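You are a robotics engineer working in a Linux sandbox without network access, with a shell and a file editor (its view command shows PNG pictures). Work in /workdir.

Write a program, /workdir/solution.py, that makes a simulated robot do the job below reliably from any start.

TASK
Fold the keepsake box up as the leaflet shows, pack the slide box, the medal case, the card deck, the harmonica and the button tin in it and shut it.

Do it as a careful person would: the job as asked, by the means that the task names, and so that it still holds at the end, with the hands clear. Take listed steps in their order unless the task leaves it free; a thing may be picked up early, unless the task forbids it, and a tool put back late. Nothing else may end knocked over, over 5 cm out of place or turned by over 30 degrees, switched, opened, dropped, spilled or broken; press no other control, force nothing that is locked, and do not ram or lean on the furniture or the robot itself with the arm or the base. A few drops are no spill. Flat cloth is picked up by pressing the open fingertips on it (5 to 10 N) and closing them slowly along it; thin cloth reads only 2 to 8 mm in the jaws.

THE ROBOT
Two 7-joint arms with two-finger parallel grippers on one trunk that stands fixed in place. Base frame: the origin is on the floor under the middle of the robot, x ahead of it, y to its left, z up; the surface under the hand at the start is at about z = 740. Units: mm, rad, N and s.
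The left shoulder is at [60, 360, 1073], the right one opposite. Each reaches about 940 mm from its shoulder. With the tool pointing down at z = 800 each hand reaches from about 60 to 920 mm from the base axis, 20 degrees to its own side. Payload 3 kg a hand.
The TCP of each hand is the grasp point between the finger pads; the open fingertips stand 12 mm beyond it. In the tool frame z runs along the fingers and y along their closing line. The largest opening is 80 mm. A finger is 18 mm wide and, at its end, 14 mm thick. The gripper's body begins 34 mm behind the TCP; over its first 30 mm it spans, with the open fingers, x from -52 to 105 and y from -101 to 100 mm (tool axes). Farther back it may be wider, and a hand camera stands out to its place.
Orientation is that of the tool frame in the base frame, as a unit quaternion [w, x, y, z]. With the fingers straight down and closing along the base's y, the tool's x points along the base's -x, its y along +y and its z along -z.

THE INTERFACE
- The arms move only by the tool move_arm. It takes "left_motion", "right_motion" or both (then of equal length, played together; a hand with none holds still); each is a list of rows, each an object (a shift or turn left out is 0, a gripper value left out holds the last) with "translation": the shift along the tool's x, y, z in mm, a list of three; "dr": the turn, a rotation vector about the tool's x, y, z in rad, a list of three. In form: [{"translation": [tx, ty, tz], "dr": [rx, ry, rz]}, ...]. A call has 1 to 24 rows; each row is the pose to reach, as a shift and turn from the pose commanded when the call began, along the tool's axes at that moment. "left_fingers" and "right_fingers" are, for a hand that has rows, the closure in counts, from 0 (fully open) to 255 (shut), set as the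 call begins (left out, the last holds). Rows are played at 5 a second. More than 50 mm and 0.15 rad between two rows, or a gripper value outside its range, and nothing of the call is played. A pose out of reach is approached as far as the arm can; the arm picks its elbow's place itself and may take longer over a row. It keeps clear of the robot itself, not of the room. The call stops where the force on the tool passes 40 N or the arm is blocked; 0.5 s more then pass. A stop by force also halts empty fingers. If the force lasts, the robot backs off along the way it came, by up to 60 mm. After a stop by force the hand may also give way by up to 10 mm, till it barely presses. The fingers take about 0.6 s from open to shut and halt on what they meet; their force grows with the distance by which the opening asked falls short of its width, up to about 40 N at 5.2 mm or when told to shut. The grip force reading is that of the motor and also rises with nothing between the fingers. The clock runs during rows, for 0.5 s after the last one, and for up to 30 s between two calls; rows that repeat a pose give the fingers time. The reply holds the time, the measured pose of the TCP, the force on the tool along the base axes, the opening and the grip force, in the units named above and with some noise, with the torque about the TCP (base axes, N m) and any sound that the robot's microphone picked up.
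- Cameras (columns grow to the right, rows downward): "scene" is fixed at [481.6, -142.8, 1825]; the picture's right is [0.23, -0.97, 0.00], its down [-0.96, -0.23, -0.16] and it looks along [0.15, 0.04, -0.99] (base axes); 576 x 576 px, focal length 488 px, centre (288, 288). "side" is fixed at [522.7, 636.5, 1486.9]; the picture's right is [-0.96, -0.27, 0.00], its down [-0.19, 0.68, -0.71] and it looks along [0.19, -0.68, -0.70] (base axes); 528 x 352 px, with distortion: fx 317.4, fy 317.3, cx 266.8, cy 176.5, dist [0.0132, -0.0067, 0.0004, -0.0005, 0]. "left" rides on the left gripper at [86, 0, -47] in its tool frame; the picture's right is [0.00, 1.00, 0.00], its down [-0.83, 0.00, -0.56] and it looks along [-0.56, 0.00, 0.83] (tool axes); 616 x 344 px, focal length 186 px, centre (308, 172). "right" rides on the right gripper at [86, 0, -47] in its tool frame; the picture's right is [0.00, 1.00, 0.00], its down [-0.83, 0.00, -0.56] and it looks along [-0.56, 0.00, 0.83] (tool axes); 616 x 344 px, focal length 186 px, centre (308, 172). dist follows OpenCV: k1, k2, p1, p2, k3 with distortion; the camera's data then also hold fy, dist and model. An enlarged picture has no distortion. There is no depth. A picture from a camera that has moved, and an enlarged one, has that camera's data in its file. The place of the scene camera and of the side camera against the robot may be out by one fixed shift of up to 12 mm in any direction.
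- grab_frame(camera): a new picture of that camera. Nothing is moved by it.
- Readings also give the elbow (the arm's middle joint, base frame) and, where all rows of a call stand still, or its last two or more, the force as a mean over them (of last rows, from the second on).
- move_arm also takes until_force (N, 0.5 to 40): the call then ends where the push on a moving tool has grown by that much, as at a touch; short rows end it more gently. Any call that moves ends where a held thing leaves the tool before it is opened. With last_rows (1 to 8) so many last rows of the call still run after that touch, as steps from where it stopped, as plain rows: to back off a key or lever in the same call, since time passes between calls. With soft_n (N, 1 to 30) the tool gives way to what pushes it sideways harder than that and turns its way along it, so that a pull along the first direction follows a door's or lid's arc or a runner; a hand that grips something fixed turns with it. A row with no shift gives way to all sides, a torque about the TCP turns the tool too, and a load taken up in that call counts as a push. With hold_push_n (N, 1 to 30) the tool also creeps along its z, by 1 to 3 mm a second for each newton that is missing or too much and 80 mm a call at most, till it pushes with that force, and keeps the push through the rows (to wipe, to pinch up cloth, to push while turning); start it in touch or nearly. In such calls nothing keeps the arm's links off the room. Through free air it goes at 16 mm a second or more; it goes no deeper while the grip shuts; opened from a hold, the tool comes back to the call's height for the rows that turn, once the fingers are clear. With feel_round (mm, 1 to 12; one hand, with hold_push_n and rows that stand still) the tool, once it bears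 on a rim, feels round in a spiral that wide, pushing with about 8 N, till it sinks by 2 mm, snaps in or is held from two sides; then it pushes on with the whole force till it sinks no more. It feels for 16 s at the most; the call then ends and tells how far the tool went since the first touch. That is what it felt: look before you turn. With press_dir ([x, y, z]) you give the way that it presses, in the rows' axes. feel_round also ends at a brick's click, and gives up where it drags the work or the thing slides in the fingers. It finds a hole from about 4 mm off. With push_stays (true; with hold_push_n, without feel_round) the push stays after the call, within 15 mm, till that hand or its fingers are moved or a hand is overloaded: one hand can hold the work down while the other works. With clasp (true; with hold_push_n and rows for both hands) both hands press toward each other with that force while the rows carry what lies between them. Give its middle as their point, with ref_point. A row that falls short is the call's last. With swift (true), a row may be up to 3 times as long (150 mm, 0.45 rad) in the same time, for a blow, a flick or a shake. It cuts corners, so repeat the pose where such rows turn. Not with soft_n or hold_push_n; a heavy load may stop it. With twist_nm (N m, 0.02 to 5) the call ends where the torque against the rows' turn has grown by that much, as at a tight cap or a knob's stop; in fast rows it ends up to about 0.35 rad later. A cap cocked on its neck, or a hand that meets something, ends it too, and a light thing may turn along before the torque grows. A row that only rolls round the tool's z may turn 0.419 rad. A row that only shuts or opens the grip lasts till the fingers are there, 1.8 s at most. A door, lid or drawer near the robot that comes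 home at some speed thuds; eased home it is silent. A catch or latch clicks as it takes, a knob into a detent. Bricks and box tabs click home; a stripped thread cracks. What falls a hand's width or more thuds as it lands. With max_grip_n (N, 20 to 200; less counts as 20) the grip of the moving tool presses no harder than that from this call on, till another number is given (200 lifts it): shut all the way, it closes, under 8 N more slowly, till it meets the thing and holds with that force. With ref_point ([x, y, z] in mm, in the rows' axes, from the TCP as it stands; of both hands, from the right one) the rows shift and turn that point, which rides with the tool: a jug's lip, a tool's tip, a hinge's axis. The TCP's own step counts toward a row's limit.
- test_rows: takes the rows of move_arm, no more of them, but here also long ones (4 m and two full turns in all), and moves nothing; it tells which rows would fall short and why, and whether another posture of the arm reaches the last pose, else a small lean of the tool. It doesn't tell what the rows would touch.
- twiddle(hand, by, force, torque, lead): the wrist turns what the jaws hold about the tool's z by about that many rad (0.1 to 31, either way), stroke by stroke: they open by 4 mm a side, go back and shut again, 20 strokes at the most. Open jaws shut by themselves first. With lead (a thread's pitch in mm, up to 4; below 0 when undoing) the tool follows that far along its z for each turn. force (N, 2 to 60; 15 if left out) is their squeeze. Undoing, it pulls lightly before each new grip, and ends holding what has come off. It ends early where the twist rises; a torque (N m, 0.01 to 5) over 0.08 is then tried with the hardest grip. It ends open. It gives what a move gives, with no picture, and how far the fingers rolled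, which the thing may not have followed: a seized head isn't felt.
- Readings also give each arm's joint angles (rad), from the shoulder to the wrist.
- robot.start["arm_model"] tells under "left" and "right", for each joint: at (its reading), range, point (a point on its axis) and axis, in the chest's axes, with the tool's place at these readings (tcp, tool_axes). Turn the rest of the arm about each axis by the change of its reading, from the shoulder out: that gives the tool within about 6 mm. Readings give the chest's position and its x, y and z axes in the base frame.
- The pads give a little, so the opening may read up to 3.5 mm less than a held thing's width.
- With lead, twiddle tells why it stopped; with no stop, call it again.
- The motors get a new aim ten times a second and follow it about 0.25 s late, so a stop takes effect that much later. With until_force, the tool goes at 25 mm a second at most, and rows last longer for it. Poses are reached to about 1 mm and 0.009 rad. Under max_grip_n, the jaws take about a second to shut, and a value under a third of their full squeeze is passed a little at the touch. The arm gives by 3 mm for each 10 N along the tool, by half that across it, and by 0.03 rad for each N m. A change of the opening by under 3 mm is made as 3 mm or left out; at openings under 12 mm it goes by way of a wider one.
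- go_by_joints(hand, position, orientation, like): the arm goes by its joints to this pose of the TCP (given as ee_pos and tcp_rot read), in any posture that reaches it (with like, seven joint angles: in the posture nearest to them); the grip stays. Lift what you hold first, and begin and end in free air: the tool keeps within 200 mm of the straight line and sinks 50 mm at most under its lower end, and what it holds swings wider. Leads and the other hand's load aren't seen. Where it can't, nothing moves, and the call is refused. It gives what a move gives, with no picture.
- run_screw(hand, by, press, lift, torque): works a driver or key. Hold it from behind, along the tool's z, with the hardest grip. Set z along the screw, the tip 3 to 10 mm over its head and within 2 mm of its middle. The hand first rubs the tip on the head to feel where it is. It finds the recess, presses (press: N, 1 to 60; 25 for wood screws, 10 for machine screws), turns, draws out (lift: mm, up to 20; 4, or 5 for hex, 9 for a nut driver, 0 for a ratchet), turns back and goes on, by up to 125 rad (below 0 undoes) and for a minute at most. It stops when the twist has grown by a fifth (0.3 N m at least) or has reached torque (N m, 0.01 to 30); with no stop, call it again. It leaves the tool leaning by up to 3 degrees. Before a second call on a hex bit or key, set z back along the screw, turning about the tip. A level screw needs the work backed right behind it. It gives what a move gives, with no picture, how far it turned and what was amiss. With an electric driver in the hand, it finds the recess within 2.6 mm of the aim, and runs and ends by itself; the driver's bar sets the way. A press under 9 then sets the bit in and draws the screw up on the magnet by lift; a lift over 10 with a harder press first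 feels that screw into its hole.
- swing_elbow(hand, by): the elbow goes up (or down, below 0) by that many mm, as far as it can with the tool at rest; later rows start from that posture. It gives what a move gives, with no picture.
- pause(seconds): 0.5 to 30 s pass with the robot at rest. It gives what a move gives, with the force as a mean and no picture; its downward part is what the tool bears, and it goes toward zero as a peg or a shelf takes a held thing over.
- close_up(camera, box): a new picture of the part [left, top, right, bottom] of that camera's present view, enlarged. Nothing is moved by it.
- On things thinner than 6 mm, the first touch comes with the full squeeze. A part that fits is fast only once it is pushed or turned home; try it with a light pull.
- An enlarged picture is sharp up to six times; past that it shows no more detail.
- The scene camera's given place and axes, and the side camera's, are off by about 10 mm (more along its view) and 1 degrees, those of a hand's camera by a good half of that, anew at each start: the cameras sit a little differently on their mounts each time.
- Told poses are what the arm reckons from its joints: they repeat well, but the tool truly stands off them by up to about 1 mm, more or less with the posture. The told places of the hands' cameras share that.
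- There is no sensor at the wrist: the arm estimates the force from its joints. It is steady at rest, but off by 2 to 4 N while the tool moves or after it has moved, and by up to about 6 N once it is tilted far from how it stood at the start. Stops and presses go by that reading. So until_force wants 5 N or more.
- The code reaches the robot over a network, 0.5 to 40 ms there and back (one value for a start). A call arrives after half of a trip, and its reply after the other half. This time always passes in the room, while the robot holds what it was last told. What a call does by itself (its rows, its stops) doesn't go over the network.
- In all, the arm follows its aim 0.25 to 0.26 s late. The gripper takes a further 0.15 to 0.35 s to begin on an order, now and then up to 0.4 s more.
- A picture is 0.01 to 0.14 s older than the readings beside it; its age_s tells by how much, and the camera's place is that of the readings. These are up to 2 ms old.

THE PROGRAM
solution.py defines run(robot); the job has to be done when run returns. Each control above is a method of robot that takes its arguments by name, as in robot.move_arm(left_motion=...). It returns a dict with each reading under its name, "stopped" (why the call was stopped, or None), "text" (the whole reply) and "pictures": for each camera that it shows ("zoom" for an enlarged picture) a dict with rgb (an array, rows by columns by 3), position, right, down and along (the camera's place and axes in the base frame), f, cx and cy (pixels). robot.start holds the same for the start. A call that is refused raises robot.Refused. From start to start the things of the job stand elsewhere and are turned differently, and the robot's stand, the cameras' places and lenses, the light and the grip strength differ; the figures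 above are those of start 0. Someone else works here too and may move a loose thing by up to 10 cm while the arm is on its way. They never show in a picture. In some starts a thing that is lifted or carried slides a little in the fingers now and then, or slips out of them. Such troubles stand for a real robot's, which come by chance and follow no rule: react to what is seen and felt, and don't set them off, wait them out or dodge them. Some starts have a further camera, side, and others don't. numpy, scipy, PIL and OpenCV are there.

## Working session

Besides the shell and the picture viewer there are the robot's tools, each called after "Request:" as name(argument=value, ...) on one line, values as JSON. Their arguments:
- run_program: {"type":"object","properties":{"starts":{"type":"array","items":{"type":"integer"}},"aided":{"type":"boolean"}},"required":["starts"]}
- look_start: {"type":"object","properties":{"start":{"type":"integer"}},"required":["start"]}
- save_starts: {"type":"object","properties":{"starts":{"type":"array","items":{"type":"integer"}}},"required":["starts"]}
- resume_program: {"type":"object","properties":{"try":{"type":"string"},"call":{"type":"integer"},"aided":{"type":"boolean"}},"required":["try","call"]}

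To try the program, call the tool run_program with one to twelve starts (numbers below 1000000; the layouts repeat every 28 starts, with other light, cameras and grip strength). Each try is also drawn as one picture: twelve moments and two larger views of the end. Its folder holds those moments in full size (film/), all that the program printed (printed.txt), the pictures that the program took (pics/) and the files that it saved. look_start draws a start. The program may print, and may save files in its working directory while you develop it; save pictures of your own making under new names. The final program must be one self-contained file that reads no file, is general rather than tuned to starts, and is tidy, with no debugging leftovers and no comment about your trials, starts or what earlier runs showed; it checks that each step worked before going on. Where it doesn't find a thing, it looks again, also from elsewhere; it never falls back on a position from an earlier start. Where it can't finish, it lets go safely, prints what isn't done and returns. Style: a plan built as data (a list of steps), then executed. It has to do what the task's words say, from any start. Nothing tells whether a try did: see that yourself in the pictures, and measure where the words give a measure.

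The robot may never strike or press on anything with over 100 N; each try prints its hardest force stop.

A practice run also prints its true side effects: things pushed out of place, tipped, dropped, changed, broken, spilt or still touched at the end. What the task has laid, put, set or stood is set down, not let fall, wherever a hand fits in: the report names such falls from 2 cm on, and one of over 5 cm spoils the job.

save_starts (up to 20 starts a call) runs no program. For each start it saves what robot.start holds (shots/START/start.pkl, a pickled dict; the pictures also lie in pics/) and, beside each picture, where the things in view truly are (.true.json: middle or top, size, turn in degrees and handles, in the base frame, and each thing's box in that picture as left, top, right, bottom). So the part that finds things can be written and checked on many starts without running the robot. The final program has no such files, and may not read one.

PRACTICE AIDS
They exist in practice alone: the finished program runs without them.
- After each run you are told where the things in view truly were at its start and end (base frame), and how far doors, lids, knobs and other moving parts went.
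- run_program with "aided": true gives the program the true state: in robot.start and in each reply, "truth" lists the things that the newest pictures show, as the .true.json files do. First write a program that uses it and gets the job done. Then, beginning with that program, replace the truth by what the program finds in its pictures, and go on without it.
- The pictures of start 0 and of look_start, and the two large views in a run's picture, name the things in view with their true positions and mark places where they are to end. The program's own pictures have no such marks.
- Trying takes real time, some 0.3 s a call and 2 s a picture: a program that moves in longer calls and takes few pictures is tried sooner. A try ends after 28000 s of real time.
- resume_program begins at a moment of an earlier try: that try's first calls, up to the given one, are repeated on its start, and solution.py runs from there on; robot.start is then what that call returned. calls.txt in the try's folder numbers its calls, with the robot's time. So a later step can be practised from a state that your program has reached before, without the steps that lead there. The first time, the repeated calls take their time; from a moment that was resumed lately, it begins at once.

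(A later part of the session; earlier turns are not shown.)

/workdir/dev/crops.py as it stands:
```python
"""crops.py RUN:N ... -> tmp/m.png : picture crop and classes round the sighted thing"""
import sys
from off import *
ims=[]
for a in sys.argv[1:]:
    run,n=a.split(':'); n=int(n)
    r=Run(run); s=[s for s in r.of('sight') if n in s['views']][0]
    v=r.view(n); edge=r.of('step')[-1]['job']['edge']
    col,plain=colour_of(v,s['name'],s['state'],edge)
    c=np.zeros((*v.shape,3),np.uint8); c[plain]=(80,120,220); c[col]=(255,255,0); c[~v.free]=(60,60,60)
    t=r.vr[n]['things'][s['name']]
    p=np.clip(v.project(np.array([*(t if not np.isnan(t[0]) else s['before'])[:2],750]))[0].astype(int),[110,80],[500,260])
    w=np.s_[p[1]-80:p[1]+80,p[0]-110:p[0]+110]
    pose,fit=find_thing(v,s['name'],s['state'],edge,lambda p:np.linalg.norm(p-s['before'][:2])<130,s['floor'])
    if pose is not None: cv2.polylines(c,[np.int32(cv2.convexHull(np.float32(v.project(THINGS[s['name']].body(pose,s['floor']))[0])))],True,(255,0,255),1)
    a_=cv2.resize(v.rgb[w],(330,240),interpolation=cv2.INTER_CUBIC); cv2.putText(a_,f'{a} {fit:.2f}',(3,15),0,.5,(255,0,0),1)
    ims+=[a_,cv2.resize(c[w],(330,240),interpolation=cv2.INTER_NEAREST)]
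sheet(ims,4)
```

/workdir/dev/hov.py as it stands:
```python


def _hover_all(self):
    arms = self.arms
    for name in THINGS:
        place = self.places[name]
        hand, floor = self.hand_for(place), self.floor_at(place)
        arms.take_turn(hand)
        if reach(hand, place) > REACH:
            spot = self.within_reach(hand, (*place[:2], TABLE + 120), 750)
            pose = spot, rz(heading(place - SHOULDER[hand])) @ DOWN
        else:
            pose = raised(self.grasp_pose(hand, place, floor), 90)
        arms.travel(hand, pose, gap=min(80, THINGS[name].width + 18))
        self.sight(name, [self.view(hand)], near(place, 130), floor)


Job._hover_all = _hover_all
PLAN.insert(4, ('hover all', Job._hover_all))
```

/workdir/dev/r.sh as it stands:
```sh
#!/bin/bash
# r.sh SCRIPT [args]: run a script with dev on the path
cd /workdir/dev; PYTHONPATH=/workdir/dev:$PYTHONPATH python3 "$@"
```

```bash
cd /workdir; python3 dev/mk.py; awk 'length>120' src/*.py
```

```text
(no output)
```

Request:
run_program(starts=[14,19,42,43,44,45,46,48,49,50,51,52], aided=true)

```text
start 14: the program ran to its end; ended at 1612 s after 1265 calls; force stops 4, the hardest at 48 N; side effects: none; picture: runs/106_start14/film.png
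truly, at the start (base frame, mm): keepsake box middle [668.0, -116.0, 741.0], turned 13.0 degrees; slide box middle [597.0, 376.0, 750.0], turned 9.0 degrees; keepsake box inside top [668.0, -114.0, 743.0], turned 13.0 degrees; medal case middle [707.0, 365.0, 750.0], turned -75.0 degrees; card deck middle [542.0, -477.0, 749.0], turned -50.0 degrees; harmonica middle [780.0, -373.0, 749.0], turned -4.0 degrees; button tin middle [845.0, -484.0, 750.0], turned 66.0 degrees; keepsake box left lid wing middle [493.0, 113.0, 741.0], turned to 0.0 degrees (shut 90.0, open 0.0); keepsake box left front ear middle [575.0, -274.0, 741.0], turned to -0.0 degrees (shut 90.0, open 0.0); keepsake box left back ear middle [514.0, -17.0, 741.0], turned to 0.0 degrees (shut 90.0, open 0.0); keepsake box inner wall middle [712.0, -300.0, 741.0], turned to 0.0 degrees (shut 90.0, open 0.0); keepsake box wall top middle [705.0, -272.0, 741.0], turned to -0.0 degrees (shut 90.0, open 0.0); keepsake box lid middle [608.0, 137.0, 741.0], turned to 0.0 degrees (shut 90.0, open 0.0); keepsake box front wall middle [699.0, -244.0, 741.0], turned to -0.0 degrees (shut 90.0, open 0.0); keepsake box back wall middle [637.0, 13.0, 741.0], turned to -0.0 degrees (shut 90.0, open 0.0); keepsake box lid flap middle [580.0, 256.0, 741.0], turned to 0.0 degrees (shut 90.0, open 0.0)
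truly, at the end (base frame, mm): keepsake box middle [603.0, -28.0, 741.0], turned 0.0 degrees; slide box middle [643.0, -68.0, 753.0], turned -89.0 degrees; keepsake box inside top [603.0, -27.0, 743.0], turned 0.0 degrees; medal case middle [646.0, 13.0, 753.0], turned -90.0 degrees; card deck middle [565.0, -65.0, 752.0], turned 0.0 degrees; harmonica middle [780.0, -373.0, 749.0], turned -4.0 degrees; button tin middle [845.0, -484.0, 750.0], turned 66.0 degrees; keepsake box left lid wing middle [505.0, 231.0, 777.0], turned to 93.5 degrees (shut 90.0, open 0.0); keepsake box lid flap middle [600.0, 342.0, 784.0], turned to 53.8 degrees (shut 90.0, open 0.0); keepsake box lid middle [601.0, 230.0, 757.0], turned to -1.6 degrees (shut 90.0, open 0.0); keepsake box left front ear middle [532.0, -132.0, 767.0], turned to 89.6 degrees (shut 90.0, open 0.0); keepsake box wall top middle [604.0, -132.0, 792.0], turned to 90.6 degrees (shut 90.0, open 0.0); keepsake box front wall middle [604.0, -135.0, 767.0], turned to 89.4 degrees (shut 90.0, open 0.0); keepsake box left back ear middle [529.0, 76.0, 767.0], turned to 87.3 degrees (shut 90.0, open 0.0); keepsake box inner wall middle [604.0, -128.0, 767.0], turned to 88.6 degrees (shut 90.0, open 0.0); keepsake box right lid wing middle [696.0, 233.0, 777.0], turned to 95.3 degrees (shut 90.0, open 0.0)
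truly, parts that move: keepsake box left lid wing turns from 90 (shut) to 0 (open) degrees: 0 at the start, 0 to 159.6 on the way, 93.5 at the end; keepsake box left front ear turns from 90 (shut) to 0 (open) degrees: -0 at the start, -75.4 to 145 on the way, 89.6 at the end; keepsake box left back ear turns from 90 (shut) to 0 (open) degrees: 0 at the start, -75.8 to 152.8 on the way, 87.3 at the end; keepsake box inner wall turns from 90 (shut) to 0 (open) degrees: 0 at the start, -6.1 to 103.7 on the way, 88.6 at the end; keepsake box wall top turns from 90 (shut) to 0 (open) degrees: -0 at the start, -0.2 to 104.4 on the way, 90.6 at the end; keepsake box lid turns from 90 (shut) to 0 (open) degrees: 0 at the start, -2.2 to 9.2 on the way, -1.6 at the end; keepsake box front wall turns from 90 (shut) to 0 (open) degrees: -0 at the start, -0.1 to 90.6 on the way, 89.4 at the end; keepsake box back wall turns from 90 (shut) to 0 (open) degrees: -0 at the start, -0.1 to 57.1 on the way, 6.8 at the end
GAVE UP pack the harmonica the harmonica cannot be reached call 1260 t 1603

start 19: the program ran to its end; ended at 1716 s after 1250 calls; force stops 2, the hardest at 43 N; side effects: none; picture: runs/106_start19/film.png
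truly, at the start (base frame, mm): keepsake box middle [669.0, 17.0, 741.0], turned 19.0 degrees; slide box middle [633.0, 573.0, 750.0], turned 114.0 degrees; keepsake box inside top [669.0, 18.0, 743.0], turned 19.0 degrees; medal case middle [645.0, 448.0, 750.0], turned -9.0 degrees; card deck middle [589.0, -385.0, 749.0], turned -129.0 degrees; harmonica middle [889.0, -252.0, 749.0], turned -114.0 degrees; button tin middle [733.0, -322.0, 750.0], turned -139.0 degrees; keepsake box left lid wing middle [472.0, 227.0, 741.0], turned to 0.0 degrees (shut 90.0, open 0.0); keepsake box left back ear middle [506.0, 100.0, 741.0], turned to 0.0 degrees (shut 90.0, open 0.0); keepsake box lid middle [584.0, 262.0, 741.0], turned to 0.0 degrees (shut 90.0, open 0.0); keepsake box back wall middle [626.0, 142.0, 741.0], turned to -0.0 degrees (shut 90.0, open 0.0); keepsake box lid flap middle [544.0, 378.0, 741.0], turned to 0.0 degrees (shut 90.0, open 0.0); keepsake box left side middle [549.0, -25.0, 741.0], turned to 0.0 degrees (shut 90.0, open 0.0); keepsake box right lid wing middle [694.0, 303.0, 741.0], turned to 0.0 degrees (shut 90.0, open 0.0); keepsake box right back ear middle [746.0, 183.0, 741.0], turned to 0.0 degrees (shut 90.0, open 0.0); keepsake box left front ear middle [592.0, -150.0, 741.0], turned to -0.0 degrees (shut 90.0, open 0.0)
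truly, at the end (base frame, mm): keepsake box middle [620.0, -210.0, 741.0], turned -1.0 degrees; slide box middle [658.0, -252.0, 753.0], turned 89.0 degrees; medal case middle [665.0, -169.0, 753.0], turned -91.0 degrees; card deck middle [580.0, -242.0, 752.0], turned 179.0 degrees; harmonica middle [586.0, -140.0, 752.0], turned 179.0 degrees; button tin middle [579.0, -183.0, 753.0], turned -49.0 degrees; keepsake box left front ear middle [545.0, -311.0, 767.0], turned to 89.6 degrees (shut 90.0, open 0.0); keepsake box left side middle [519.0, -207.0, 767.0], turned to 89.3 degrees (shut 90.0, open 0.0); keepsake box left lid wing middle [524.0, -204.0, 772.0], turned to 92.3 degrees (shut 90.0, open 0.0); keepsake box wall top middle [618.0, -313.0, 793.0], turned to 89.8 degrees (shut 90.0, open 0.0); keepsake box front wall middle [618.0, -317.0, 767.0], turned to 89.4 degrees (shut 90.0, open 0.0); keepsake box lid flap middle [618.0, -305.0, 770.0], turned to 87.0 degrees (shut 90.0, open 0.0); keepsake box inner wall middle [618.0, -310.0, 767.0], turned to 89.4 degrees (shut 90.0, open 0.0); keepsake box lid middle [620.0, -203.0, 792.0], turned to 92.7 degrees (shut 90.0, open 0.0); keepsake box right front ear middle [690.0, -315.0, 767.0], turned to 89.6 degrees (shut 90.0, open 0.0); keepsake box left back ear middle [550.0, -105.0, 767.0], turned to 89.5 degrees (shut 90.0, open 0.0)
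truly, parts that move: keepsake box left lid wing turns from 90 (shut) to 0 (open) degrees: 0 at the start, 0 to 158.2 on the way, 92.3 at the end; keepsake box left back ear turns from 90 (shut) to 0 (open) degrees: 0 at the start, -75.1 to 152.2 on the way, 89.5 at the end; keepsake box lid turns from 90 (shut) to 0 (open) degrees: 0 at the start, -2 to 92.7 on the way, 92.7 at the end; keepsake box back wall turns from 90 (shut) to 0 (open) degrees: -0 at the start, -0.4 to 90.5 on the way, 87.6 at the end; keepsake box lid flap turns from 90 (shut) to 0 (open) degrees: 0 at the start, 0 to 107.8 on the way, 87 at the end; keepsake box left side turns from 90 (shut) to 0 (open) degrees: 0 at the start, 0 to 161.2 on the way, 89.3 at the end; keepsake box right lid wing turns from 90 (shut) to 0 (open) degrees: 0 at the start, 0 to 164.5 on the way, 95.6 at the end; keepsake box right back ear turns from 90 (shut) to 0 (open) degrees: 0 at the start, -78 to 148.8 on the way, 89.5 at the end
DONE call 1250 t 1716 real 3540

start 42: the program ran to its end; ended at 1757 s after 1339 calls; force stops 4, the hardest at 45 N; side effects: none; picture: runs/106_start42/film.png
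truly, at the start (base frame, mm): keepsake box middle [668.0, -116.0, 741.0], turned 13.0 degrees; slide box middle [597.0, 376.0, 750.0], turned 9.0 degrees; keepsake box inside top [668.0, -114.0, 743.0], turned 13.0 degrees; medal case middle [707.0, 365.0, 750.0], turned -75.0 degrees; card deck middle [542.0, -477.0, 749.0], turned -50.0 degrees; harmonica middle [780.0, -373.0, 749.0], turned -4.0 degrees; button tin middle [845.0, -484.0, 750.0], turned 66.0 degrees; keepsake box lid middle [608.0, 137.0, 741.0], turned to 0.0 degrees (shut 90.0, open 0.0); keepsake box back wall middle [637.0, 13.0, 741.0], turned to -0.0 degrees (shut 90.0, open 0.0); keepsake box right lid wing middle [721.0, 167.0, 741.0], turned to 0.0 degrees (shut 90.0, open 0.0); keepsake box left lid wing middle [493.0, 113.0, 741.0], turned to 0.0 degrees (shut 90.0, open 0.0); keepsake box right back ear middle [761.0, 42.0, 741.0], turned to 0.0 degrees (shut 90.0, open 0.0); keepsake box lid flap middle [580.0, 256.0, 741.0], turned to 0.0 degrees (shut 90.0, open 0.0); keepsake box left front ear middle [575.0, -274.0, 741.0], turned to -0.0 degrees (shut 90.0, open 0.0); keepsake box left back ear middle [514.0, -17.0, 741.0], turned to 0.0 degrees (shut 90.0, open 0.0); keepsake box inner wall middle [712.0, -300.0, 741.0], turned to 0.0 degrees (shut 90.0, open 0.0)
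truly, at the end (base frame, mm): keepsake box middle [617.0, -211.0, 741.0], turned 0.0 degrees; slide box middle [658.0, -250.0, 753.0], turned -90.0 degrees; keepsake box inside top [617.0, -210.0, 743.0], turned 0.0 degrees; medal case middle [662.0, -168.0, 753.0], turned -90.0 degrees; card deck middle [578.0, -246.0, 752.0], turned -1.0 degrees; harmonica middle [584.0, -143.0, 752.0], turned 0.0 degrees; button tin middle [579.0, -189.0, 753.0], turned 155.0 degrees; keepsake box left front ear middle [544.0, -314.0, 767.0], turned to 89.6 degrees (shut 90.0, open 0.0); keepsake box left side middle [516.0, -211.0, 767.0], turned to 89.7 degrees (shut 90.0, open 0.0); keepsake box left lid wing middle [522.0, -207.0, 771.0], turned to 94.2 degrees (shut 90.0, open 0.0); keepsake box wall top middle [617.0, -315.0, 793.0], turned to 90.1 degrees (shut 90.0, open 0.0); keepsake box front wall middle [616.0, -318.0, 767.0], turned to 89.4 degrees (shut 90.0, open 0.0); keepsake box inner wall middle [617.0, -311.0, 767.0], turned to 89.1 degrees (shut 90.0, open 0.0); keepsake box lid flap middle [617.0, -307.0, 768.0], turned to 86.5 degrees (shut 90.0, open 0.0); keepsake box lid middle [617.0, -204.0, 791.0], turned to 93.3 degrees (shut 90.0, open 0.0); keepsake box right front ear middle [689.0, -315.0, 767.0], turned to 89.6 degrees (shut 90.0, open 0.0)
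truly, parts that move: keepsake box lid turns from 90 (shut) to 0 (open) degrees: 0 at the start, -2.3 to 93.3 on the way, 93.3 at the end; keepsake box back wall turns from 90 (shut) to 0 (open) degrees: -0 at the start, -0.1 to 90.5 on the way, 87.6 at the end; keepsake box right lid wing turns from 90 (shut) to 0 (open) degrees: 0 at the start, 0 to 163 on the way, 95.1 at the end; keepsake box left lid wing turns from 90 (shut) to 0 (open) degrees: 0 at the start, 0 to 161.5 on the way, 94.2 at the end; keepsake box right back ear turns from 90 (shut) to 0 (open) degrees: 0 at the start, -77.8 to 152.1 on the way, 89.5 at the end; keepsake box lid flap turns from 90 (shut) to 0 (open) degrees: 0 at the start, 0 to 111.2 on the way, 86.5 at the end; keepsake box left front ear turns from 90 (shut) to 0 (open) degrees: -0 at the start, -75 to 141.1 on the way, 89.6 at the end; keepsake box left back ear turns from 90 (shut) to 0 (open) degrees: 0 at the start, -75.4 to 150.7 on the way, 89.5 at the end
DONE call 1339 t 1757 real 3571

start 43: the program ran to its end; ended at 1711 s after 1263 calls; force stops 0; side effects: none; picture: runs/106_start43/film.png
truly, at the start (base frame, mm): keepsake box middle [617.0, 0.0, 741.0], turned -22.0 degrees; slide box middle [531.0, 534.0, 750.0], turned 41.0 degrees; keepsake box inside top [617.0, 2.0, 743.0], turned -22.0 degrees; medal case middle [771.0, 550.0, 750.0], turned 56.0 degrees; card deck middle [522.0, -268.0, 749.0], turned 85.0 degrees; harmonica middle [660.0, -382.0, 749.0], turned 82.0 degrees; button tin middle [883.0, -272.0, 750.0], turned 12.0 degrees; keepsake box inner wall middle [545.0, -176.0, 741.0], turned to 0.0 degrees (shut 90.0, open 0.0); keepsake box wall top middle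 [556.0, -149.0, 741.0], turned to -0.0 degrees (shut 90.0, open 0.0); keepsake box front wall middle [567.0, -123.0, 741.0], turned to -0.0 degrees (shut 90.0, open 0.0); keepsake box left lid wing middle [607.0, 288.0, 741.0], turned to 0.0 degrees (shut 90.0, open 0.0); keepsake box left back ear middle [549.0, 170.0, 741.0], turned to 0.0 degrees (shut 90.0, open 0.0); keepsake box left front ear middle [449.0, -75.0, 741.0], turned to -0.0 degrees (shut 90.0, open 0.0); keepsake box right front ear middle [684.0, -171.0, 741.0], turned to -0.0 degrees (shut 90.0, open 0.0); keepsake box lid middle [715.0, 240.0, 741.0], turned to 0.0 degrees (shut 90.0, open 0.0); keepsake box left side middle [499.0, 48.0, 741.0], turned to 0.0 degrees (shut 90.0, open 0.0)
truly, at the end (base frame, mm): keepsake box middle [623.0, -214.0, 741.0], turned 0.0 degrees; slide box middle [664.0, -250.0, 753.0], turned -91.0 degrees; keepsake box inside top [623.0, -212.0, 743.0], turned 0.0 degrees; medal case middle [669.0, -169.0, 753.0], turned -90.0 degrees; card deck middle [583.0, -249.0, 752.0], turned 0.0 degrees; harmonica middle [590.0, -144.0, 752.0], turned -1.0 degrees; button tin middle [584.0, -189.0, 753.0], turned 101.0 degrees; keepsake box left front ear middle [550.0, -317.0, 767.0], turned to 89.6 degrees (shut 90.0, open 0.0); keepsake box left side middle [522.0, -214.0, 767.0], turned to 89.4 degrees (shut 90.0, open 0.0); keepsake box left lid wing middle [529.0, -210.0, 771.0], turned to 97.4 degrees (shut 90.0, open 0.0); keepsake box wall top middle [623.0, -318.0, 793.0], turned to 89.6 degrees (shut 90.0, open 0.0); keepsake box front wall middle [623.0, -321.0, 767.0], turned to 89.4 degrees (shut 90.0, open 0.0); keepsake box inner wall middle [623.0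, -314.0, 767.0], turned to 89.6 degrees (shut 90.0, open 0.0); keepsake box lid flap middle [623.0, -309.0, 768.0], turned to 86.5 degrees (shut 90.0, open 0.0); keepsake box lid middle [623.0, -207.0, 791.0], turned to 93.2 degrees (shut 90.0, open 0.0); keepsake box right front ear middle [695.0, -318.0, 767.0], turned to 89.6 degrees (shut 90.0, open 0.0)
truly, parts that move: keepsake box inner wall turns from 90 (shut) to 0 (open) degrees: 0 at the start, -5.9 to 99.9 on the way, 89.6 at the end; keepsake box wall top turns from 90 (shut) to 0 (open) degrees: -0 at the start, -0.2 to 103.5 on the way, 89.6 at the end; keepsake box front wall turns from 90 (shut) to 0 (open) degrees: -0 at the start, -0.1 to 90.5 on the way, 89.4 at the end; keepsake box left lid wing turns from 90 (shut) to 0 (open) degrees: 0 at the start, 0 to 167.1 on the way, 97.4 at the end; keepsake box left back ear turns from 90 (shut) to 0 (open) degrees: 0 at the start, -74.5 to 149.6 on the way, 89.4 at the end; keepsake box left front ear turns from 90 (shut) to 0 (open) degrees: -0 at the start, -74 to 145.1 on the way, 89.6 at the end; keepsake box right front ear turns from 90 (shut) to 0 (open) degrees: -0 at the start, -78.6 to 144.4 on the way, 89.6 at the end; keepsake box lid turns from 90 (shut) to 0 (open) degrees: 0 at the start, -2.2 to 93.2 on the way, 93.2 at the end
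DONE call 1263 t 1711 real 3437

start 44: the program ran to its end; ended at 1779 s after 1288 calls; force stops 0; side effects: none; picture: runs/106_start44/film.png
truly, at the start (base frame, mm): keepsake box middle [633.0, -56.0, 741.0], turned 3.0 degrees; slide box middle [754.0, 427.0, 750.0], turned -132.0 degrees; keepsake box inside top [633.0, -54.0, 743.0], turned 3.0 degrees; medal case middle [927.0, 351.0, 750.0], turned 178.0 degrees; card deck middle [560.0, -491.0, 749.0], turned 23.0 degrees; harmonica middle [731.0, -436.0, 749.0], turned -93.0 degrees; button tin middle [825.0, -321.0, 750.0], turned 111.0 degrees; keepsake box lid middle [617.0, 203.0, 741.0], turned to 0.0 degrees (shut 90.0, open 0.0); keepsake box right lid wing middle [734.0, 213.0, 741.0], turned to 0.0 degrees (shut 90.0, open 0.0); keepsake box back wall middle [625.0, 76.0, 741.0], turned to -0.0 degrees (shut 90.0, open 0.0); keepsake box right back ear middle [752.0, 83.0, 741.0], turned to 0.0 degrees (shut 90.0, open 0.0); keepsake box lid flap middle [610.0, 325.0, 741.0], turned to 0.0 degrees (shut 90.0, open 0.0); keepsake box left lid wing middle [500.0, 200.0, 741.0], turned to 0.0 degrees (shut 90.0, open 0.0); keepsake box left front ear middle [514.0, -196.0, 741.0], turned to -0.0 degrees (shut 90.0, open 0.0); keepsake box left back ear middle [498.0, 68.0, 741.0], turned to 0.0 degrees (shut 90.0, open 0.0); keepsake box inner wall middle [644.0, -245.0, 741.0], turned to 0.0 degrees (shut 90.0, open 0.0)
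truly, at the end (base frame, mm): keepsake box middle [620.0, -214.0, 741.0], turned 0.0 degrees; slide box middle [661.0, -251.0, 753.0], turned 91.0 degrees; keepsake box inside top [620.0, -212.0, 743.0], turned 0.0 degrees; medal case middle [664.0, -169.0, 753.0], turned 90.0 degrees; card deck middle [583.0, -249.0, 752.0], turned 0.0 degrees; harmonica middle [591.0, -145.0, 752.0], turned -180.0 degrees; button tin middle [581.0, -191.0, 753.0], turned -158.0 degrees; keepsake box left front ear middle [548.0, -318.0, 767.0], turned to 89.6 degrees (shut 90.0, open 0.0); keepsake box left side middle [519.0, -214.0, 767.0], turned to 89.9 degrees (shut 90.0, open 0.0); keepsake box left lid wing middle [525.0, -210.0, 771.0], turned to 94.2 degrees (shut 90.0, open 0.0); keepsake box wall top middle [620.0, -318.0, 793.0], turned to 89.2 degrees (shut 90.0, open 0.0); keepsake box front wall middle [620.0, -321.0, 767.0], turned to 89.4 degrees (shut 90.0, open 0.0); keepsake box inner wall middle [620.0, -314.0, 768.0], turned to 90.0 degrees (shut 90.0, open 0.0); keepsake box lid flap middle [620.0, -309.0, 769.0], turned to 86.6 degrees (shut 90.0, open 0.0); keepsake box lid middle [620.0, -207.0, 791.0], turned to 93.1 degrees (shut 90.0, open 0.0); keepsake box right front ear middle [692.0, -318.0, 767.0], turned to 89.6 degrees (shut 90.0, open 0.0)
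truly, parts that move: keepsake box lid turns from 90 (shut) to 0 (open) degrees: 0 at the start, -2 to 93.1 on the way, 93.1 at the end; keepsake box right lid wing turns from 90 (shut) to 0 (open) degrees: 0 at the start, 0 to 163.8 on the way, 95.4 at the end; keepsake box back wall turns from 90 (shut) to 0 (open) degrees: -0 at the start, -0.2 to 90.5 on the way, 87.6 at the end; keepsake box right back ear turns from 90 (shut) to 0 (open) degrees: 0 at the start, -78 to 150.4 on the way, 89.5 at the end; keepsake box lid flap turns from 90 (shut) to 0 (open) degrees: 0 at the start, 0 to 106.2 on the way, 86.6 at the end; keepsake box left lid wing turns from 90 (shut) to 0 (open) degrees: 0 at the start, 0 to 161.5 on the way, 94.2 at the end; keepsake box left front ear turns from 90 (shut) to 0 (open) degrees: -0 at the start, -76.6 to 143.6 on the way, 89.6 at the end; keepsake box left back ear turns from 90 (shut) to 0 (open) degrees: 0 at the start, -77 to 148.8 on the way, 89.5 at the end
DONE call 1288 t 1779 real 3560

start 45: the program ran to its end; ended at 1695 s after 1315 calls; force stops 2, the hardest at 43 N; side effects: none; picture: runs/106_start45/film.png
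truly, at the start (base frame, mm): keepsake box middle [672.0, 3.0, 741.0], turned 13.0 degrees; slide box middle [758.0, 425.0, 750.0], turned 2.0 degrees; keepsake box inside top [672.0, 5.0, 743.0], turned 13.0 degrees; medal case middle [803.0, 548.0, 750.0], turned 124.0 degrees; card deck middle [572.0, -395.0, 749.0], turned 29.0 degrees; harmonica middle [783.0, -348.0, 749.0], turned -54.0 degrees; button tin middle [644.0, -269.0, 750.0], turned -52.0 degrees; keepsake box lid middle [615.0, 256.0, 741.0], turned to 0.0 degrees (shut 90.0, open 0.0); keepsake box right lid wing middle [728.0, 285.0, 741.0], turned to 0.0 degrees (shut 90.0, open 0.0); keepsake box back wall middle [643.0, 132.0, 741.0], turned to -0.0 degrees (shut 90.0, open 0.0); keepsake box lid flap middle [588.0, 375.0, 741.0], turned to 0.0 degrees (shut 90.0, open 0.0); keepsake box left front ear middle [577.0, -154.0, 741.0], turned to -0.0 degrees (shut 90.0, open 0.0); keepsake box left lid wing middle [500.0, 233.0, 741.0], turned to 0.0 degrees (shut 90.0, open 0.0); keepsake box right back ear middle [767.0, 159.0, 741.0], turned to 0.0 degrees (shut 90.0, open 0.0); keepsake box left back ear middle [519.0, 104.0, 741.0], turned to 0.0 degrees (shut 90.0, open 0.0); keepsake box inner wall middle [714.0, -182.0, 741.0], turned to 0.0 degrees (shut 90.0, open 0.0)
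truly, at the end (base frame, mm): keepsake box middle [619.0, -209.0, 741.0], turned -1.0 degrees; slide box middle [656.0, -250.0, 753.0], turned -91.0 degrees; keepsake box inside top [619.0, -207.0, 743.0], turned -1.0 degrees; medal case middle [662.0, -168.0, 753.0], turned 89.0 degrees; card deck middle [578.0, -242.0, 752.0], turned -2.0 degrees; harmonica middle [587.0, -139.0, 752.0], turned -1.0 degrees; button tin middle [580.0, -184.0, 753.0], turned 37.0 degrees; keepsake box left front ear middle [545.0, -311.0, 767.0], turned to 89.6 degrees (shut 90.0, open 0.0); keepsake box left side middle [517.0, -207.0, 767.0], turned to 89.9 degrees (shut 90.0, open 0.0); keepsake box left lid wing middle [523.0, -204.0, 771.0], turned to 94.1 degrees (shut 90.0, open 0.0); keepsake box wall top middle [617.0, -313.0, 793.0], turned to 89.8 degrees (shut 90.0, open 0.0); keepsake box front wall middle [617.0, -316.0, 767.0], turned to 89.4 degrees (shut 90.0, open 0.0); keepsake box inner wall middle [617.0, -309.0, 767.0], turned to 89.4 degrees (shut 90.0, open 0.0); keepsake box lid flap middle [617.0, -304.0, 769.0], turned to 86.7 degrees (shut 90.0, open 0.0); keepsake box lid middle [619.0, -202.0, 791.0], turned to 93.0 degrees (shut 90.0, open 0.0); keepsake box right front ear middle [689.0, -314.0, 767.0], turned to 89.6 degrees (shut 90.0, open 0.0)
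truly, parts that move: keepsake box lid turns from 90 (shut) to 0 (open) degrees: 0 at the start, -2.2 to 93 on the way, 93 at the end; keepsake box right lid wing turns from 90 (shut) to 0 (open) degrees: 0 at the start, 0 to 161.6 on the way, 94.4 at the end; keepsake box back wall turns from 90 (shut) to 0 (open) degrees: -0 at the start, -0.1 to 90.5 on the way, 87.6 at the end; keepsake box lid flap turns from 90 (shut) to 0 (open) degrees: 0 at the start, 0 to 107.5 on the way, 86.7 at the end; keepsake box left front ear turns from 90 (shut) to 0 (open) degrees: -0 at the start, -76 to 144.6 on the way, 89.6 at the end; keepsake box left lid wing turns from 90 (shut) to 0 (open) degrees: 0 at the start, 0 to 161.5 on the way, 94.1 at the end; keepsake box right back ear turns from 90 (shut) to 0 (open) degrees: 0 at the start, -78.8 to 149.6 on the way, 89.5 at the end; keepsake box left back ear turns from 90 (shut) to 0 (open) degrees: 0 at the start, -76.5 to 150.3 on the way, 89.5 at the end
DONE call 1315 t 1695 real 3388

start 46: the program ran to its end; ended at 1723 s after 1326 calls; force stops 2, the hardest at 40 N; side effects: none; picture: runs/106_start46/film.png
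truly, at the start (base frame, mm): keepsake box middle [656.0, -96.0, 741.0], turned 15.0 degrees; slide box middle [623.0, 404.0, 750.0], turned -120.0 degrees; keepsake box inside top [655.0, -95.0, 743.0], turned 15.0 degrees; medal case middle [736.0, 318.0, 750.0], turned -107.0 degrees; card deck middle [668.0, -475.0, 749.0], turned 94.0 degrees; harmonica middle [855.0, -394.0, 749.0], turned 158.0 degrees; button tin middle [874.0, -294.0, 750.0], turned 177.0 degrees; keepsake box right lid wing middle [702.0, 188.0, 741.0], turned to 0.0 degrees (shut 90.0, open 0.0); keepsake box lid middle [590.0, 154.0, 741.0], turned to 0.0 degrees (shut 90.0, open 0.0); keepsake box lid flap middle [558.0, 273.0, 741.0], turned to 0.0 degrees (shut 90.0, open 0.0); keepsake box back wall middle [622.0, 31.0, 741.0], turned to -0.0 degrees (shut 90.0, open 0.0); keepsake box right back ear middle [745.0, 63.0, 741.0], turned to 0.0 degrees (shut 90.0, open 0.0); keepsake box left lid wing middle [475.0, 128.0, 741.0], turned to 0.0 degrees (shut 90.0, open 0.0); keepsake box left front ear middle [567.0, -257.0, 741.0], turned to -0.0 degrees (shut 90.0, open 0.0); keepsake box inner wall middle [704.0, -280.0, 741.0], turned to 0.0 degrees (shut 90.0, open 0.0); keepsake box wall top middle [697.0, -252.0, 741.0], turned to -0.0 degrees (shut 90.0, open 0.0)
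truly, at the end (base frame, mm): keepsake box middle [620.0, -206.0, 741.0], turned 0.0 degrees; slide box middle [661.0, -242.0, 753.0], turned 89.0 degrees; keepsake box inside top [620.0, -204.0, 743.0], turned 0.0 degrees; medal case middle [664.0, -164.0, 753.0], turned 89.0 degrees; card deck middle [580.0, -241.0, 752.0], turned -1.0 degrees; harmonica middle [589.0, -136.0, 752.0], turned 180.0 degrees; button tin middle [580.0, -179.0, 753.0], turned -93.0 degrees; keepsake box left front ear middle [548.0, -309.0, 767.0], turned to 89.6 degrees (shut 90.0, open 0.0); keepsake box left side middle [519.0, -206.0, 767.0], turned to 89.4 degrees (shut 90.0, open 0.0); keepsake box left lid wing middle [525.0, -202.0, 770.0], turned to 93.4 degrees (shut 90.0, open 0.0); keepsake box wall top middle [620.0, -310.0, 793.0], turned to 90.0 degrees (shut 90.0, open 0.0); keepsake box front wall middle [620.0, -313.0, 767.0], turned to 89.4 degrees (shut 90.0, open 0.0); keepsake box inner wall middle [620.0, -306.0, 767.0], turned to 89.2 degrees (shut 90.0, open 0.0); keepsake box lid flap middle [620.0, -301.0, 768.0], turned to 86.4 degrees (shut 90.0, open 0.0); keepsake box lid middle [620.0, -199.0, 791.0], turned to 93.4 degrees (shut 90.0, open 0.0); keepsake box right front ear middle [692.0, -309.0, 767.0], turned to 89.6 degrees (shut 90.0, open 0.0)
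truly, parts that move: keepsake box right lid wing turns from 90 (shut) to 0 (open) degrees: 0 at the start, 0 to 163.2 on the way, 95.2 at the end; keepsake box lid turns from 90 (shut) to 0 (open) degrees: 0 at the start, -2.4 to 93.4 on the way, 93.4 at the end; keepsake box lid flap turns from 90 (shut) to 0 (open) degrees: 0 at the start, 0 to 113.9 on the way, 86.4 at the end; keepsake box back wall turns from 90 (shut) to 0 (open) degrees: -0 at the start, -0.3 to 90.5 on the way, 87.6 at the end; keepsake box right back ear turns from 90 (shut) to 0 (open) degrees: 0 at the start, -77.3 to 149.8 on the way, 89.5 at the end; keepsake box left lid wing turns from 90 (shut) to 0 (open) degrees: 0 at the start, 0 to 160.3 on the way, 93.4 at the end; keepsake box left front ear turns from 90 (shut) to 0 (open) degrees: -0 at the start, -75.5 to 145.5 on the way, 89.6 at the end; keepsake box inner wall turns from 90 (shut) to 0 (open) degrees: 0 at the start, -6.3 to 106.4 on the way, 89.2 at the end
DONE call 1326 t 1723 real 3354

start 48: the program ran to its end; ended at 1707 s after 1289 calls; force stops 3, the hardest at 42 N; side effects: none; picture: runs/106_start48/film.png
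truly, at the start (base frame, mm): keepsake box middle [629.0, -232.0, 741.0], turned -8.0 degrees; slide box middle [582.0, 439.0, 750.0], turned 102.0 degrees; keepsake box inside top [629.0, -231.0, 743.0], turned -8.0 degrees; medal case middle [635.0, 335.0, 750.0], turned 8.0 degrees; card deck middle [551.0, -575.0, 749.0], turned 148.0 degrees; harmonica middle [937.0, -375.0, 749.0], turned 48.0 degrees; button tin middle [750.0, -513.0, 750.0], turned 141.0 degrees; keepsake box left front ear middle [485.0, -347.0, 741.0], turned to -0.0 degrees (shut 90.0, open 0.0); keepsake box wall top middle [607.0, -392.0, 741.0], turned to -0.0 degrees (shut 90.0, open 0.0); keepsake box inner wall middle [603.0, -420.0, 741.0], turned to 0.0 degrees (shut 90.0, open 0.0); keepsake box front wall middle [611.0, -364.0, 741.0], turned to -0.0 degrees (shut 90.0, open 0.0); keepsake box left side middle [503.0, -215.0, 741.0], turned to 0.0 degrees (shut 90.0, open 0.0); keepsake box left lid wing middle [548.0, 44.0, 741.0], turned to 0.0 degrees (shut 90.0, open 0.0); keepsake box left back ear middle [520.0, -85.0, 741.0], turned to 0.0 degrees (shut 90.0, open 0.0); keepsake box right front ear middle [737.0, -381.0, 741.0], turned to -0.0 degrees (shut 90.0, open 0.0); keepsake box lid middle [663.0, 25.0, 741.0], turned to 0.0 degrees (shut 90.0, open 0.0)
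truly, at the end (base frame, mm): keepsake box middle [620.0, -212.0, 741.0], turned 0.0 degrees; slide box middle [660.0, -249.0, 753.0], turned 90.0 degrees; medal case middle [665.0, -166.0, 753.0], turned -91.0 degrees; card deck middle [582.0, -246.0, 752.0], turned -179.0 degrees; harmonica middle [587.0, -142.0, 752.0], turned 0.0 degrees; button tin middle [581.0, -187.0, 753.0], turned -129.0 degrees; keepsake box left side middle [519.0, -212.0, 767.0], turned to 89.7 degrees (shut 90.0, open 0.0); keepsake box left lid wing middle [525.0, -209.0, 771.0], turned to 94.8 degrees (shut 90.0, open 0.0); keepsake box wall top middle [621.0, -315.0, 793.0], turned to 90.0 degrees (shut 90.0, open 0.0); keepsake box front wall middle [621.0, -318.0, 767.0], turned to 89.4 degrees (shut 90.0, open 0.0); keepsake box inner wall middle [621.0, -311.0, 767.0], turned to 89.2 degrees (shut 90.0, open 0.0); keepsake box lid flap middle [621.0, -307.0, 769.0], turned to 86.8 degrees (shut 90.0, open 0.0); keepsake box lid middle [620.0, -205.0, 792.0], turned to 93.0 degrees (shut 90.0, open 0.0); keepsake box right front ear middle [693.0, -314.0, 767.0], turned to 89.6 degrees (shut 90.0, open 0.0); keepsake box left back ear middle [546.0, -109.0, 767.0], turned to 89.5 degrees (shut 90.0, open 0.0)
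truly, parts that move: keepsake box left front ear turns from 90 (shut) to 0 (open) degrees: -0 at the start, -76.7 to 143.2 on the way, 89.6 at the end; keepsake box wall top turns from 90 (shut) to 0 (open) degrees: -0 at the start, -0.2 to 104.2 on the way, 90 at the end; keepsake box inner wall turns from 90 (shut) to 0 (open) degrees: 0 at the start, -6.4 to 102 on the way, 89.2 at the end; keepsake box front wall turns from 90 (shut) to 0 (open) degrees: -0 at the start, -0.1 to 90.6 on the way, 89.4 at the end; keepsake box left side turns from 90 (shut) to 0 (open) degrees: 0 at the start, 0 to 161.8 on the way, 89.7 at the end; keepsake box left lid wing turns from 90 (shut) to 0 (open) degrees: 0 at the start, 0 to 162.1 on the way, 94.8 at the end; keepsake box left back ear turns from 90 (shut) to 0 (open) degrees: 0 at the start, -77.1 to 150.1 on the way, 89.5 at the end; keepsake box right front ear turns from 90 (shut) to 0 (open) degrees: -0 at the start, -75.9 to 145.6 on the way, 89.6 at the end
DONE call 1289 t 1707 real 3413

start 49: the program ran to its end; ended at 1843 s after 1313 calls; force stops 1, the hardest at 40 N; side effects: none; picture: runs/106_start49/film.png
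truly, at the start (base frame, mm): keepsake box middle [650.0, -139.0, 741.0], turned 14.0 degrees; slide box middle [600.0, 352.0, 750.0], turned -162.0 degrees; keepsake box inside top [649.0, -137.0, 743.0], turned 14.0 degrees; medal case middle [768.0, 265.0, 750.0], turned 150.0 degrees; card deck middle [574.0, -488.0, 749.0], turned 89.0 degrees; harmonica middle [670.0, -592.0, 749.0], turned 148.0 degrees; button tin middle [845.0, -459.0, 750.0], turned 157.0 degrees; keepsake box left lid wing middle [472.0, 87.0, 741.0], turned to 0.0 degrees (shut 90.0, open 0.0); keepsake box left back ear middle [495.0, -42.0, 741.0], turned to 0.0 degrees (shut 90.0, open 0.0); keepsake box lid middle [587.0, 112.0, 741.0], turned to 0.0 degrees (shut 90.0, open 0.0); keepsake box back wall middle [618.0, -11.0, 741.0], turned to -0.0 degrees (shut 90.0, open 0.0); keepsake box left front ear middle [559.0, -299.0, 741.0], turned to -0.0 degrees (shut 90.0, open 0.0); keepsake box lid flap middle [557.0, 231.0, 741.0], turned to 0.0 degrees (shut 90.0, open 0.0); keepsake box left side middle [526.0, -170.0, 741.0], turned to 0.0 degrees (shut 90.0, open 0.0); keepsake box right lid wing middle [700.0, 144.0, 741.0], turned to 0.0 degrees (shut 90.0, open 0.0); keepsake box right back ear middle [741.0, 20.0, 741.0], turned to 0.0 degrees (shut 90.0, open 0.0)
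truly, at the end (base frame, mm): keepsake box middle [620.0, -214.0, 741.0], turned 0.0 degrees; slide box middle [661.0, -250.0, 753.0], turned 90.0 degrees; keepsake box inside top [620.0, -212.0, 743.0], turned 0.0 degrees; medal case middle [664.0, -169.0, 753.0], turned 90.0 degrees; card deck middle [583.0, -249.0, 752.0], turned 1.0 degrees; harmonica middle [586.0, -145.0, 752.0], turned 180.0 degrees; button tin middle [581.0, -190.0, 753.0], turned -113.0 degrees; keepsake box left front ear middle [548.0, -318.0, 767.0], turned to 89.6 degrees (shut 90.0, open 0.0); keepsake box left side middle [519.0, -215.0, 767.0], turned to 90.1 degrees (shut 90.0, open 0.0); keepsake box left lid wing middle [525.0, -211.0, 772.0], turned to 96.5 degrees (shut 90.0, open 0.0); keepsake box wall top middle [621.0, -318.0, 793.0], turned to 89.8 degrees (shut 90.0, open 0.0); keepsake box front wall middle [621.0, -321.0, 767.0], turned to 89.4 degrees (shut 90.0, open 0.0); keepsake box lid flap middle [621.0, -309.0, 770.0], turned to 87.0 degrees (shut 90.0, open 0.0); keepsake box inner wall middle [621.0, -314.0, 767.0], turned to 89.4 degrees (shut 90.0, open 0.0); keepsake box lid middle [620.0, -207.0, 792.0], turned to 92.7 degrees (shut 90.0, open 0.0); keepsake box right front ear middle [693.0, -317.0, 767.0], turned to 89.6 degrees (shut 90.0, open 0.0)
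truly, parts that move: keepsake box left lid wing turns from 90 (shut) to 0 (open) degrees: 0 at the start, 0 to 165.2 on the way, 96.5 at the end; keepsake box left back ear turns from 90 (shut) to 0 (open) degrees: 0 at the start, -75.7 to 151.6 on the way, 89.5 at the end; keepsake box lid turns from 90 (shut) to 0 (open) degrees: 0 at the start, -2.3 to 92.7 on the way, 92.7 at the end; keepsake box back wall turns from 90 (shut) to 0 (open) degrees: -0 at the start, -0.4 to 90.5 on the way, 87.6 at the end; keepsake box left front ear turns from 90 (shut) to 0 (open) degrees: -0 at the start, -75.3 to 142.6 on the way, 89.6 at the end; keepsake box lid flap turns from 90 (shut) to 0 (open) degrees: 0 at the start, 0 to 114.9 on the way, 87 at the end; keepsake box left side turns from 90 (shut) to 0 (open) degrees: 0 at the start, 0 to 161.4 on the way, 90.1 at the end; keepsake box right lid wing turns from 90 (shut) to 0 (open) degrees: 0 at the start, 0 to 165.7 on the way, 96.5 at the end
DONE call 1313 t 1843 real 3639

start 50: the program ran to its end; ended at 1805 s after 1353 calls; force stops 5, the hardest at 41 N; side effects: none; picture: runs/106_start50/film.png
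truly, at the start (base frame, mm): keepsake box middle [618.0, -70.0, 741.0], turned 2.0 degrees; slide box middle [661.0, 445.0, 750.0], turned -159.0 degrees; keepsake box inside top [618.0, -68.0, 743.0], turned 2.0 degrees; medal case middle [767.0, 482.0, 750.0], turned -111.0 degrees; card deck middle [579.0, -422.0, 749.0], turned 127.0 degrees; harmonica middle [679.0, -512.0, 749.0], turned 67.0 degrees; button tin middle [806.0, -290.0, 750.0], turned -8.0 degrees; keepsake box left lid wing middle [492.0, 189.0, 741.0], turned to 0.0 degrees (shut 90.0, open 0.0); keepsake box lid middle [610.0, 189.0, 741.0], turned to 0.0 degrees (shut 90.0, open 0.0); keepsake box left back ear middle [487.0, 57.0, 741.0], turned to 0.0 degrees (shut 90.0, open 0.0); keepsake box lid flap middle [606.0, 311.0, 741.0], turned to 0.0 degrees (shut 90.0, open 0.0); keepsake box back wall middle [614.0, 62.0, 741.0], turned to -0.0 degrees (shut 90.0, open 0.0); keepsake box left front ear middle [496.0, -207.0, 741.0], turned to -0.0 degrees (shut 90.0, open 0.0); keepsake box wall top middle [624.0, -231.0, 741.0], turned to -0.0 degrees (shut 90.0, open 0.0); keepsake box inner wall middle [625.0, -260.0, 741.0], turned to 0.0 degrees (shut 90.0, open 0.0); keepsake box right lid wing middle [727.0, 196.0, 741.0], turned to 0.0 degrees (shut 90.0, open 0.0)
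truly, at the end (base frame, mm): keepsake box middle [624.0, -216.0, 741.0], turned 0.0 degrees; slide box middle [663.0, -250.0, 753.0], turned 90.0 degrees; keepsake box inside top [624.0, -215.0, 743.0], turned 0.0 degrees; medal case middle [668.0, -172.0, 753.0], turned 90.0 degrees; card deck middle [585.0, -251.0, 752.0], turned 180.0 degrees; harmonica middle [590.0, -146.0, 752.0], turned -1.0 degrees; button tin middle [584.0, -191.0, 753.0], turned 82.0 degrees; keepsake box left front ear middle [551.0, -320.0, 767.0], turned to 89.6 degrees (shut 90.0, open 0.0); keepsake box left side middle [522.0, -216.0, 767.0], turned to 89.4 degrees (shut 90.0, open 0.0); keepsake box left lid wing middle [528.0, -213.0, 772.0], turned to 94.1 degrees (shut 90.0, open 0.0); keepsake box wall top middle [624.0, -320.0, 793.0], turned to 89.6 degrees (shut 90.0, open 0.0); keepsake box front wall middle [624.0, -323.0, 767.0], turned to 89.4 degrees (shut 90.0, open 0.0); keepsake box lid flap middle [624.0, -312.0, 770.0], turned to 86.9 degrees (shut 90.0, open 0.0); keepsake box inner wall middle [624.0, -316.0, 767.0], turned to 89.6 degrees (shut 90.0, open 0.0); keepsake box lid middle [624.0, -209.0, 792.0], turned to 92.8 degrees (shut 90.0, open 0.0); keepsake box right front ear middle [696.0, -320.0, 767.0], turned to 89.6 degrees (shut 90.0, open 0.0)
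truly, parts that move: keepsake box left lid wing turns from 90 (shut) to 0 (open) degrees: 0 at the start, 0 to 161.1 on the way, 94.1 at the end; keepsake box lid turns from 90 (shut) to 0 (open) degrees: 0 at the start, -2.1 to 92.8 on the way, 92.8 at the end; keepsake box left back ear turns from 90 (shut) to 0 (open) degrees: 0 at the start, -76.4 to 148.9 on the way, 89.4 at the end; keepsake box lid flap turns from 90 (shut) to 0 (open) degrees: 0 at the start, 0 to 110.1 on the way, 86.9 at the end; keepsake box back wall turns from 90 (shut) to 0 (open) degrees: -0 at the start, -0.2 to 90.5 on the way, 87.6 at the end; keepsake box left front ear turns from 90 (shut) to 0 (open) degrees: -0 at the start, -76 to 143.7 on the way, 89.6 at the end; keepsake box wall top turns from 90 (shut) to 0 (open) degrees: -0 at the start, -0.2 to 105.4 on the way, 89.6 at the end; keepsake box inner wall turns from 90 (shut) to 0 (open) degrees: 0 at the start, -5.9 to 108.8 on the way, 89.6 at the end
DONE call 1353 t 1805 real 3554

start 51: the program ran to its end; ended at 1789 s after 1344 calls; force stops 2, the hardest at 40 N; side effects: none; picture: runs/106_start51/film.png
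truly, at the start (base frame, mm): keepsake box middle [714.0, -45.0, 741.0], turned 8.0 degrees; slide box middle [625.0, 495.0, 750.0], turned -164.0 degrees; keepsake box inside top [714.0, -43.0, 743.0], turned 8.0 degrees; medal case middle [779.0, 471.0, 750.0], turned -74.0 degrees; card deck middle [689.0, -427.0, 749.0], turned 29.0 degrees; harmonica middle [892.0, -318.0, 749.0], turned -66.0 degrees; button tin middle [795.0, -336.0, 750.0], turned -121.0 degrees; keepsake box left front ear middle [608.0, -195.0, 741.0], turned to -0.0 degrees (shut 90.0, open 0.0); keepsake box left lid wing middle [559.0, 198.0, 741.0], turned to 0.0 degrees (shut 90.0, open 0.0); keepsake box inner wall middle [742.0, -232.0, 741.0], turned to 0.0 degrees (shut 90.0, open 0.0); keepsake box wall top middle [738.0, -204.0, 741.0], turned to -0.0 degrees (shut 90.0, open 0.0); keepsake box front wall middle [734.0, -176.0, 741.0], turned to -0.0 degrees (shut 90.0, open 0.0); keepsake box left back ear middle [569.0, 67.0, 741.0], turned to 0.0 degrees (shut 90.0, open 0.0); keepsake box lid middle [676.0, 211.0, 741.0], turned to 0.0 degrees (shut 90.0, open 0.0); keepsake box left side middle [588.0, -64.0, 741.0], turned to 0.0 degrees (shut 90.0, open 0.0); keepsake box lid flap middle [658.0, 333.0, 741.0], turned to 0.0 degrees (shut 90.0, open 0.0)
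truly, at the end (base frame, mm): keepsake box middle [618.0, -217.0, 741.0], turned -1.0 degrees; slide box middle [659.0, -253.0, 753.0], turned 89.0 degrees; keepsake box inside top [618.0, -215.0, 743.0], turned -1.0 degrees; medal case middle [663.0, -173.0, 753.0], turned -90.0 degrees; card deck middle [580.0, -251.0, 752.0], turned -1.0 degrees; harmonica middle [588.0, -148.0, 752.0], turned 0.0 degrees; button tin middle [580.0, -191.0, 753.0], turned -32.0 degrees; keepsake box left front ear middle [545.0, -319.0, 767.0], turned to 89.6 degrees (shut 90.0, open 0.0); keepsake box left side middle [517.0, -216.0, 767.0], turned to 89.9 degrees (shut 90.0, open 0.0); keepsake box left lid wing middle [523.0, -212.0, 771.0], turned to 95.9 degrees (shut 90.0, open 0.0); keepsake box wall top middle [617.0, -320.0, 793.0], turned to 89.9 degrees (shut 90.0, open 0.0); keepsake box front wall middle [617.0, -323.0, 767.0], turned to 89.4 degrees (shut 90.0, open 0.0); keepsake box inner wall middle [617.0, -316.0, 767.0], turned to 89.3 degrees (shut 90.0, open 0.0); keepsake box lid flap middle [617.0, -312.0, 770.0], turned to 86.8 degrees (shut 90.0, open 0.0); keepsake box lid middle [618.0, -209.0, 792.0], turned to 92.9 degrees (shut 90.0, open 0.0); keepsake box right front ear middle [690.0, -321.0, 767.0], turned to 89.6 degrees (shut 90.0, open 0.0)
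truly, parts that move: keepsake box left front ear turns from 90 (shut) to 0 (open) degrees: -0 at the start, -77.4 to 143.1 on the way, 89.6 at the end; keepsake box left lid wing turns from 90 (shut) to 0 (open) degrees: 0 at the start, 0 to 164.9 on the way, 95.9 at the end; keepsake box inner wall turns from 90 (shut) to 0 (open) degrees: 0 at the start, -5.6 to 99.4 on the way, 89.3 at the end; keepsake box wall top turns from 90 (shut) to 0 (open) degrees: -0 at the start, -0.2 to 103.4 on the way, 89.9 at the end; keepsake box front wall turns from 90 (shut) to 0 (open) degrees: -0 at the start, -0.1 to 90.5 on the way, 89.4 at the end; keepsake box left back ear turns from 90 (shut) to 0 (open) degrees: 0 at the start, -77.8 to 148.7 on the way, 89.5 at the end; keepsake box lid turns from 90 (shut) to 0 (open) degrees: 0 at the start, -2.1 to 92.9 on the way, 92.9 at the end; keepsake box left side turns from 90 (shut) to 0 (open) degrees: 0 at the start, 0 to 162.1 on the way, 89.9 at the end
DONE call 1344 t 1789 real 3485

start 52: the program ran to its end; ended at 1784 s after 1354 calls; force stops 9, the hardest at 45 N; side effects: none; picture: runs/106_start52/film.png
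truly, at the start (base frame, mm): keepsake box middle [599.0, -123.0, 741.0], turned 8.0 degrees; slide box middle [806.0, 380.0, 750.0], turned 148.0 degrees; keepsake box inside top [599.0, -122.0, 743.0], turned 8.0 degrees; medal case middle [647.0, 330.0, 750.0], turned -35.0 degrees; card deck middle [622.0, -418.0, 749.0], turned -20.0 degrees; harmonica middle [635.0, -576.0, 749.0], turned 5.0 degrees; button tin middle [836.0, -337.0, 750.0], turned -106.0 degrees; keepsake box lid middle [562.0, 133.0, 741.0], turned to 0.0 degrees (shut 90.0, open 0.0); keepsake box left lid wing middle [445.0, 120.0, 741.0], turned to 0.0 degrees (shut 90.0, open 0.0); keepsake box lid flap middle [545.0, 254.0, 741.0], turned to 0.0 degrees (shut 90.0, open 0.0); keepsake box left front ear middle [492.0, -273.0, 741.0], turned to -0.0 degrees (shut 90.0, open 0.0); keepsake box back wall middle [580.0, 7.0, 741.0], turned to -0.0 degrees (shut 90.0, open 0.0); keepsake box right lid wing middle [678.0, 153.0, 741.0], turned to 0.0 degrees (shut 90.0, open 0.0); keepsake box left side middle [473.0, -142.0, 741.0], turned to 0.0 degrees (shut 90.0, open 0.0); keepsake box front wall middle [618.0, -254.0, 741.0], turned to -0.0 degrees (shut 90.0, open 0.0); keepsake box left back ear middle [455.0, -11.0, 741.0], turned to 0.0 degrees (shut 90.0, open 0.0)
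truly, at the end (base frame, mm): keepsake box middle [618.0, -208.0, 741.0], turned 0.0 degrees; slide box middle [660.0, -246.0, 753.0], turned 90.0 degrees; keepsake box inside top [618.0, -206.0, 743.0], turned 0.0 degrees; medal case middle [662.0, -166.0, 753.0], turned -90.0 degrees; card deck middle [580.0, -241.0, 752.0], turned 0.0 degrees; harmonica middle [586.0, -138.0, 752.0], turned 0.0 degrees; button tin middle [579.0, -183.0, 753.0], turned -16.0 degrees; keepsake box left front ear middle [545.0, -311.0, 767.0], turned to 89.6 degrees (shut 90.0, open 0.0); keepsake box left side middle [517.0, -207.0, 767.0], turned to 89.3 degrees (shut 90.0, open 0.0); keepsake box left lid wing middle [522.0, -203.0, 771.0], turned to 93.0 degrees (shut 90.0, open 0.0); keepsake box wall top middle [618.0, -311.0, 793.0], turned to 90.4 degrees (shut 90.0, open 0.0); keepsake box front wall middle [618.0, -315.0, 767.0], turned to 89.4 degrees (shut 90.0, open 0.0); keepsake box lid flap middle [618.0, -303.0, 770.0], turned to 86.9 degrees (shut 90.0, open 0.0); keepsake box inner wall middle [618.0, -307.0, 767.0], turned to 88.8 degrees (shut 90.0, open 0.0); keepsake box lid middle [618.0, -201.0, 792.0], turned to 92.9 degrees (shut 90.0, open 0.0); keepsake box right front ear middle [690.0, -311.0, 767.0], turned to 89.6 degrees (shut 90.0, open 0.0)
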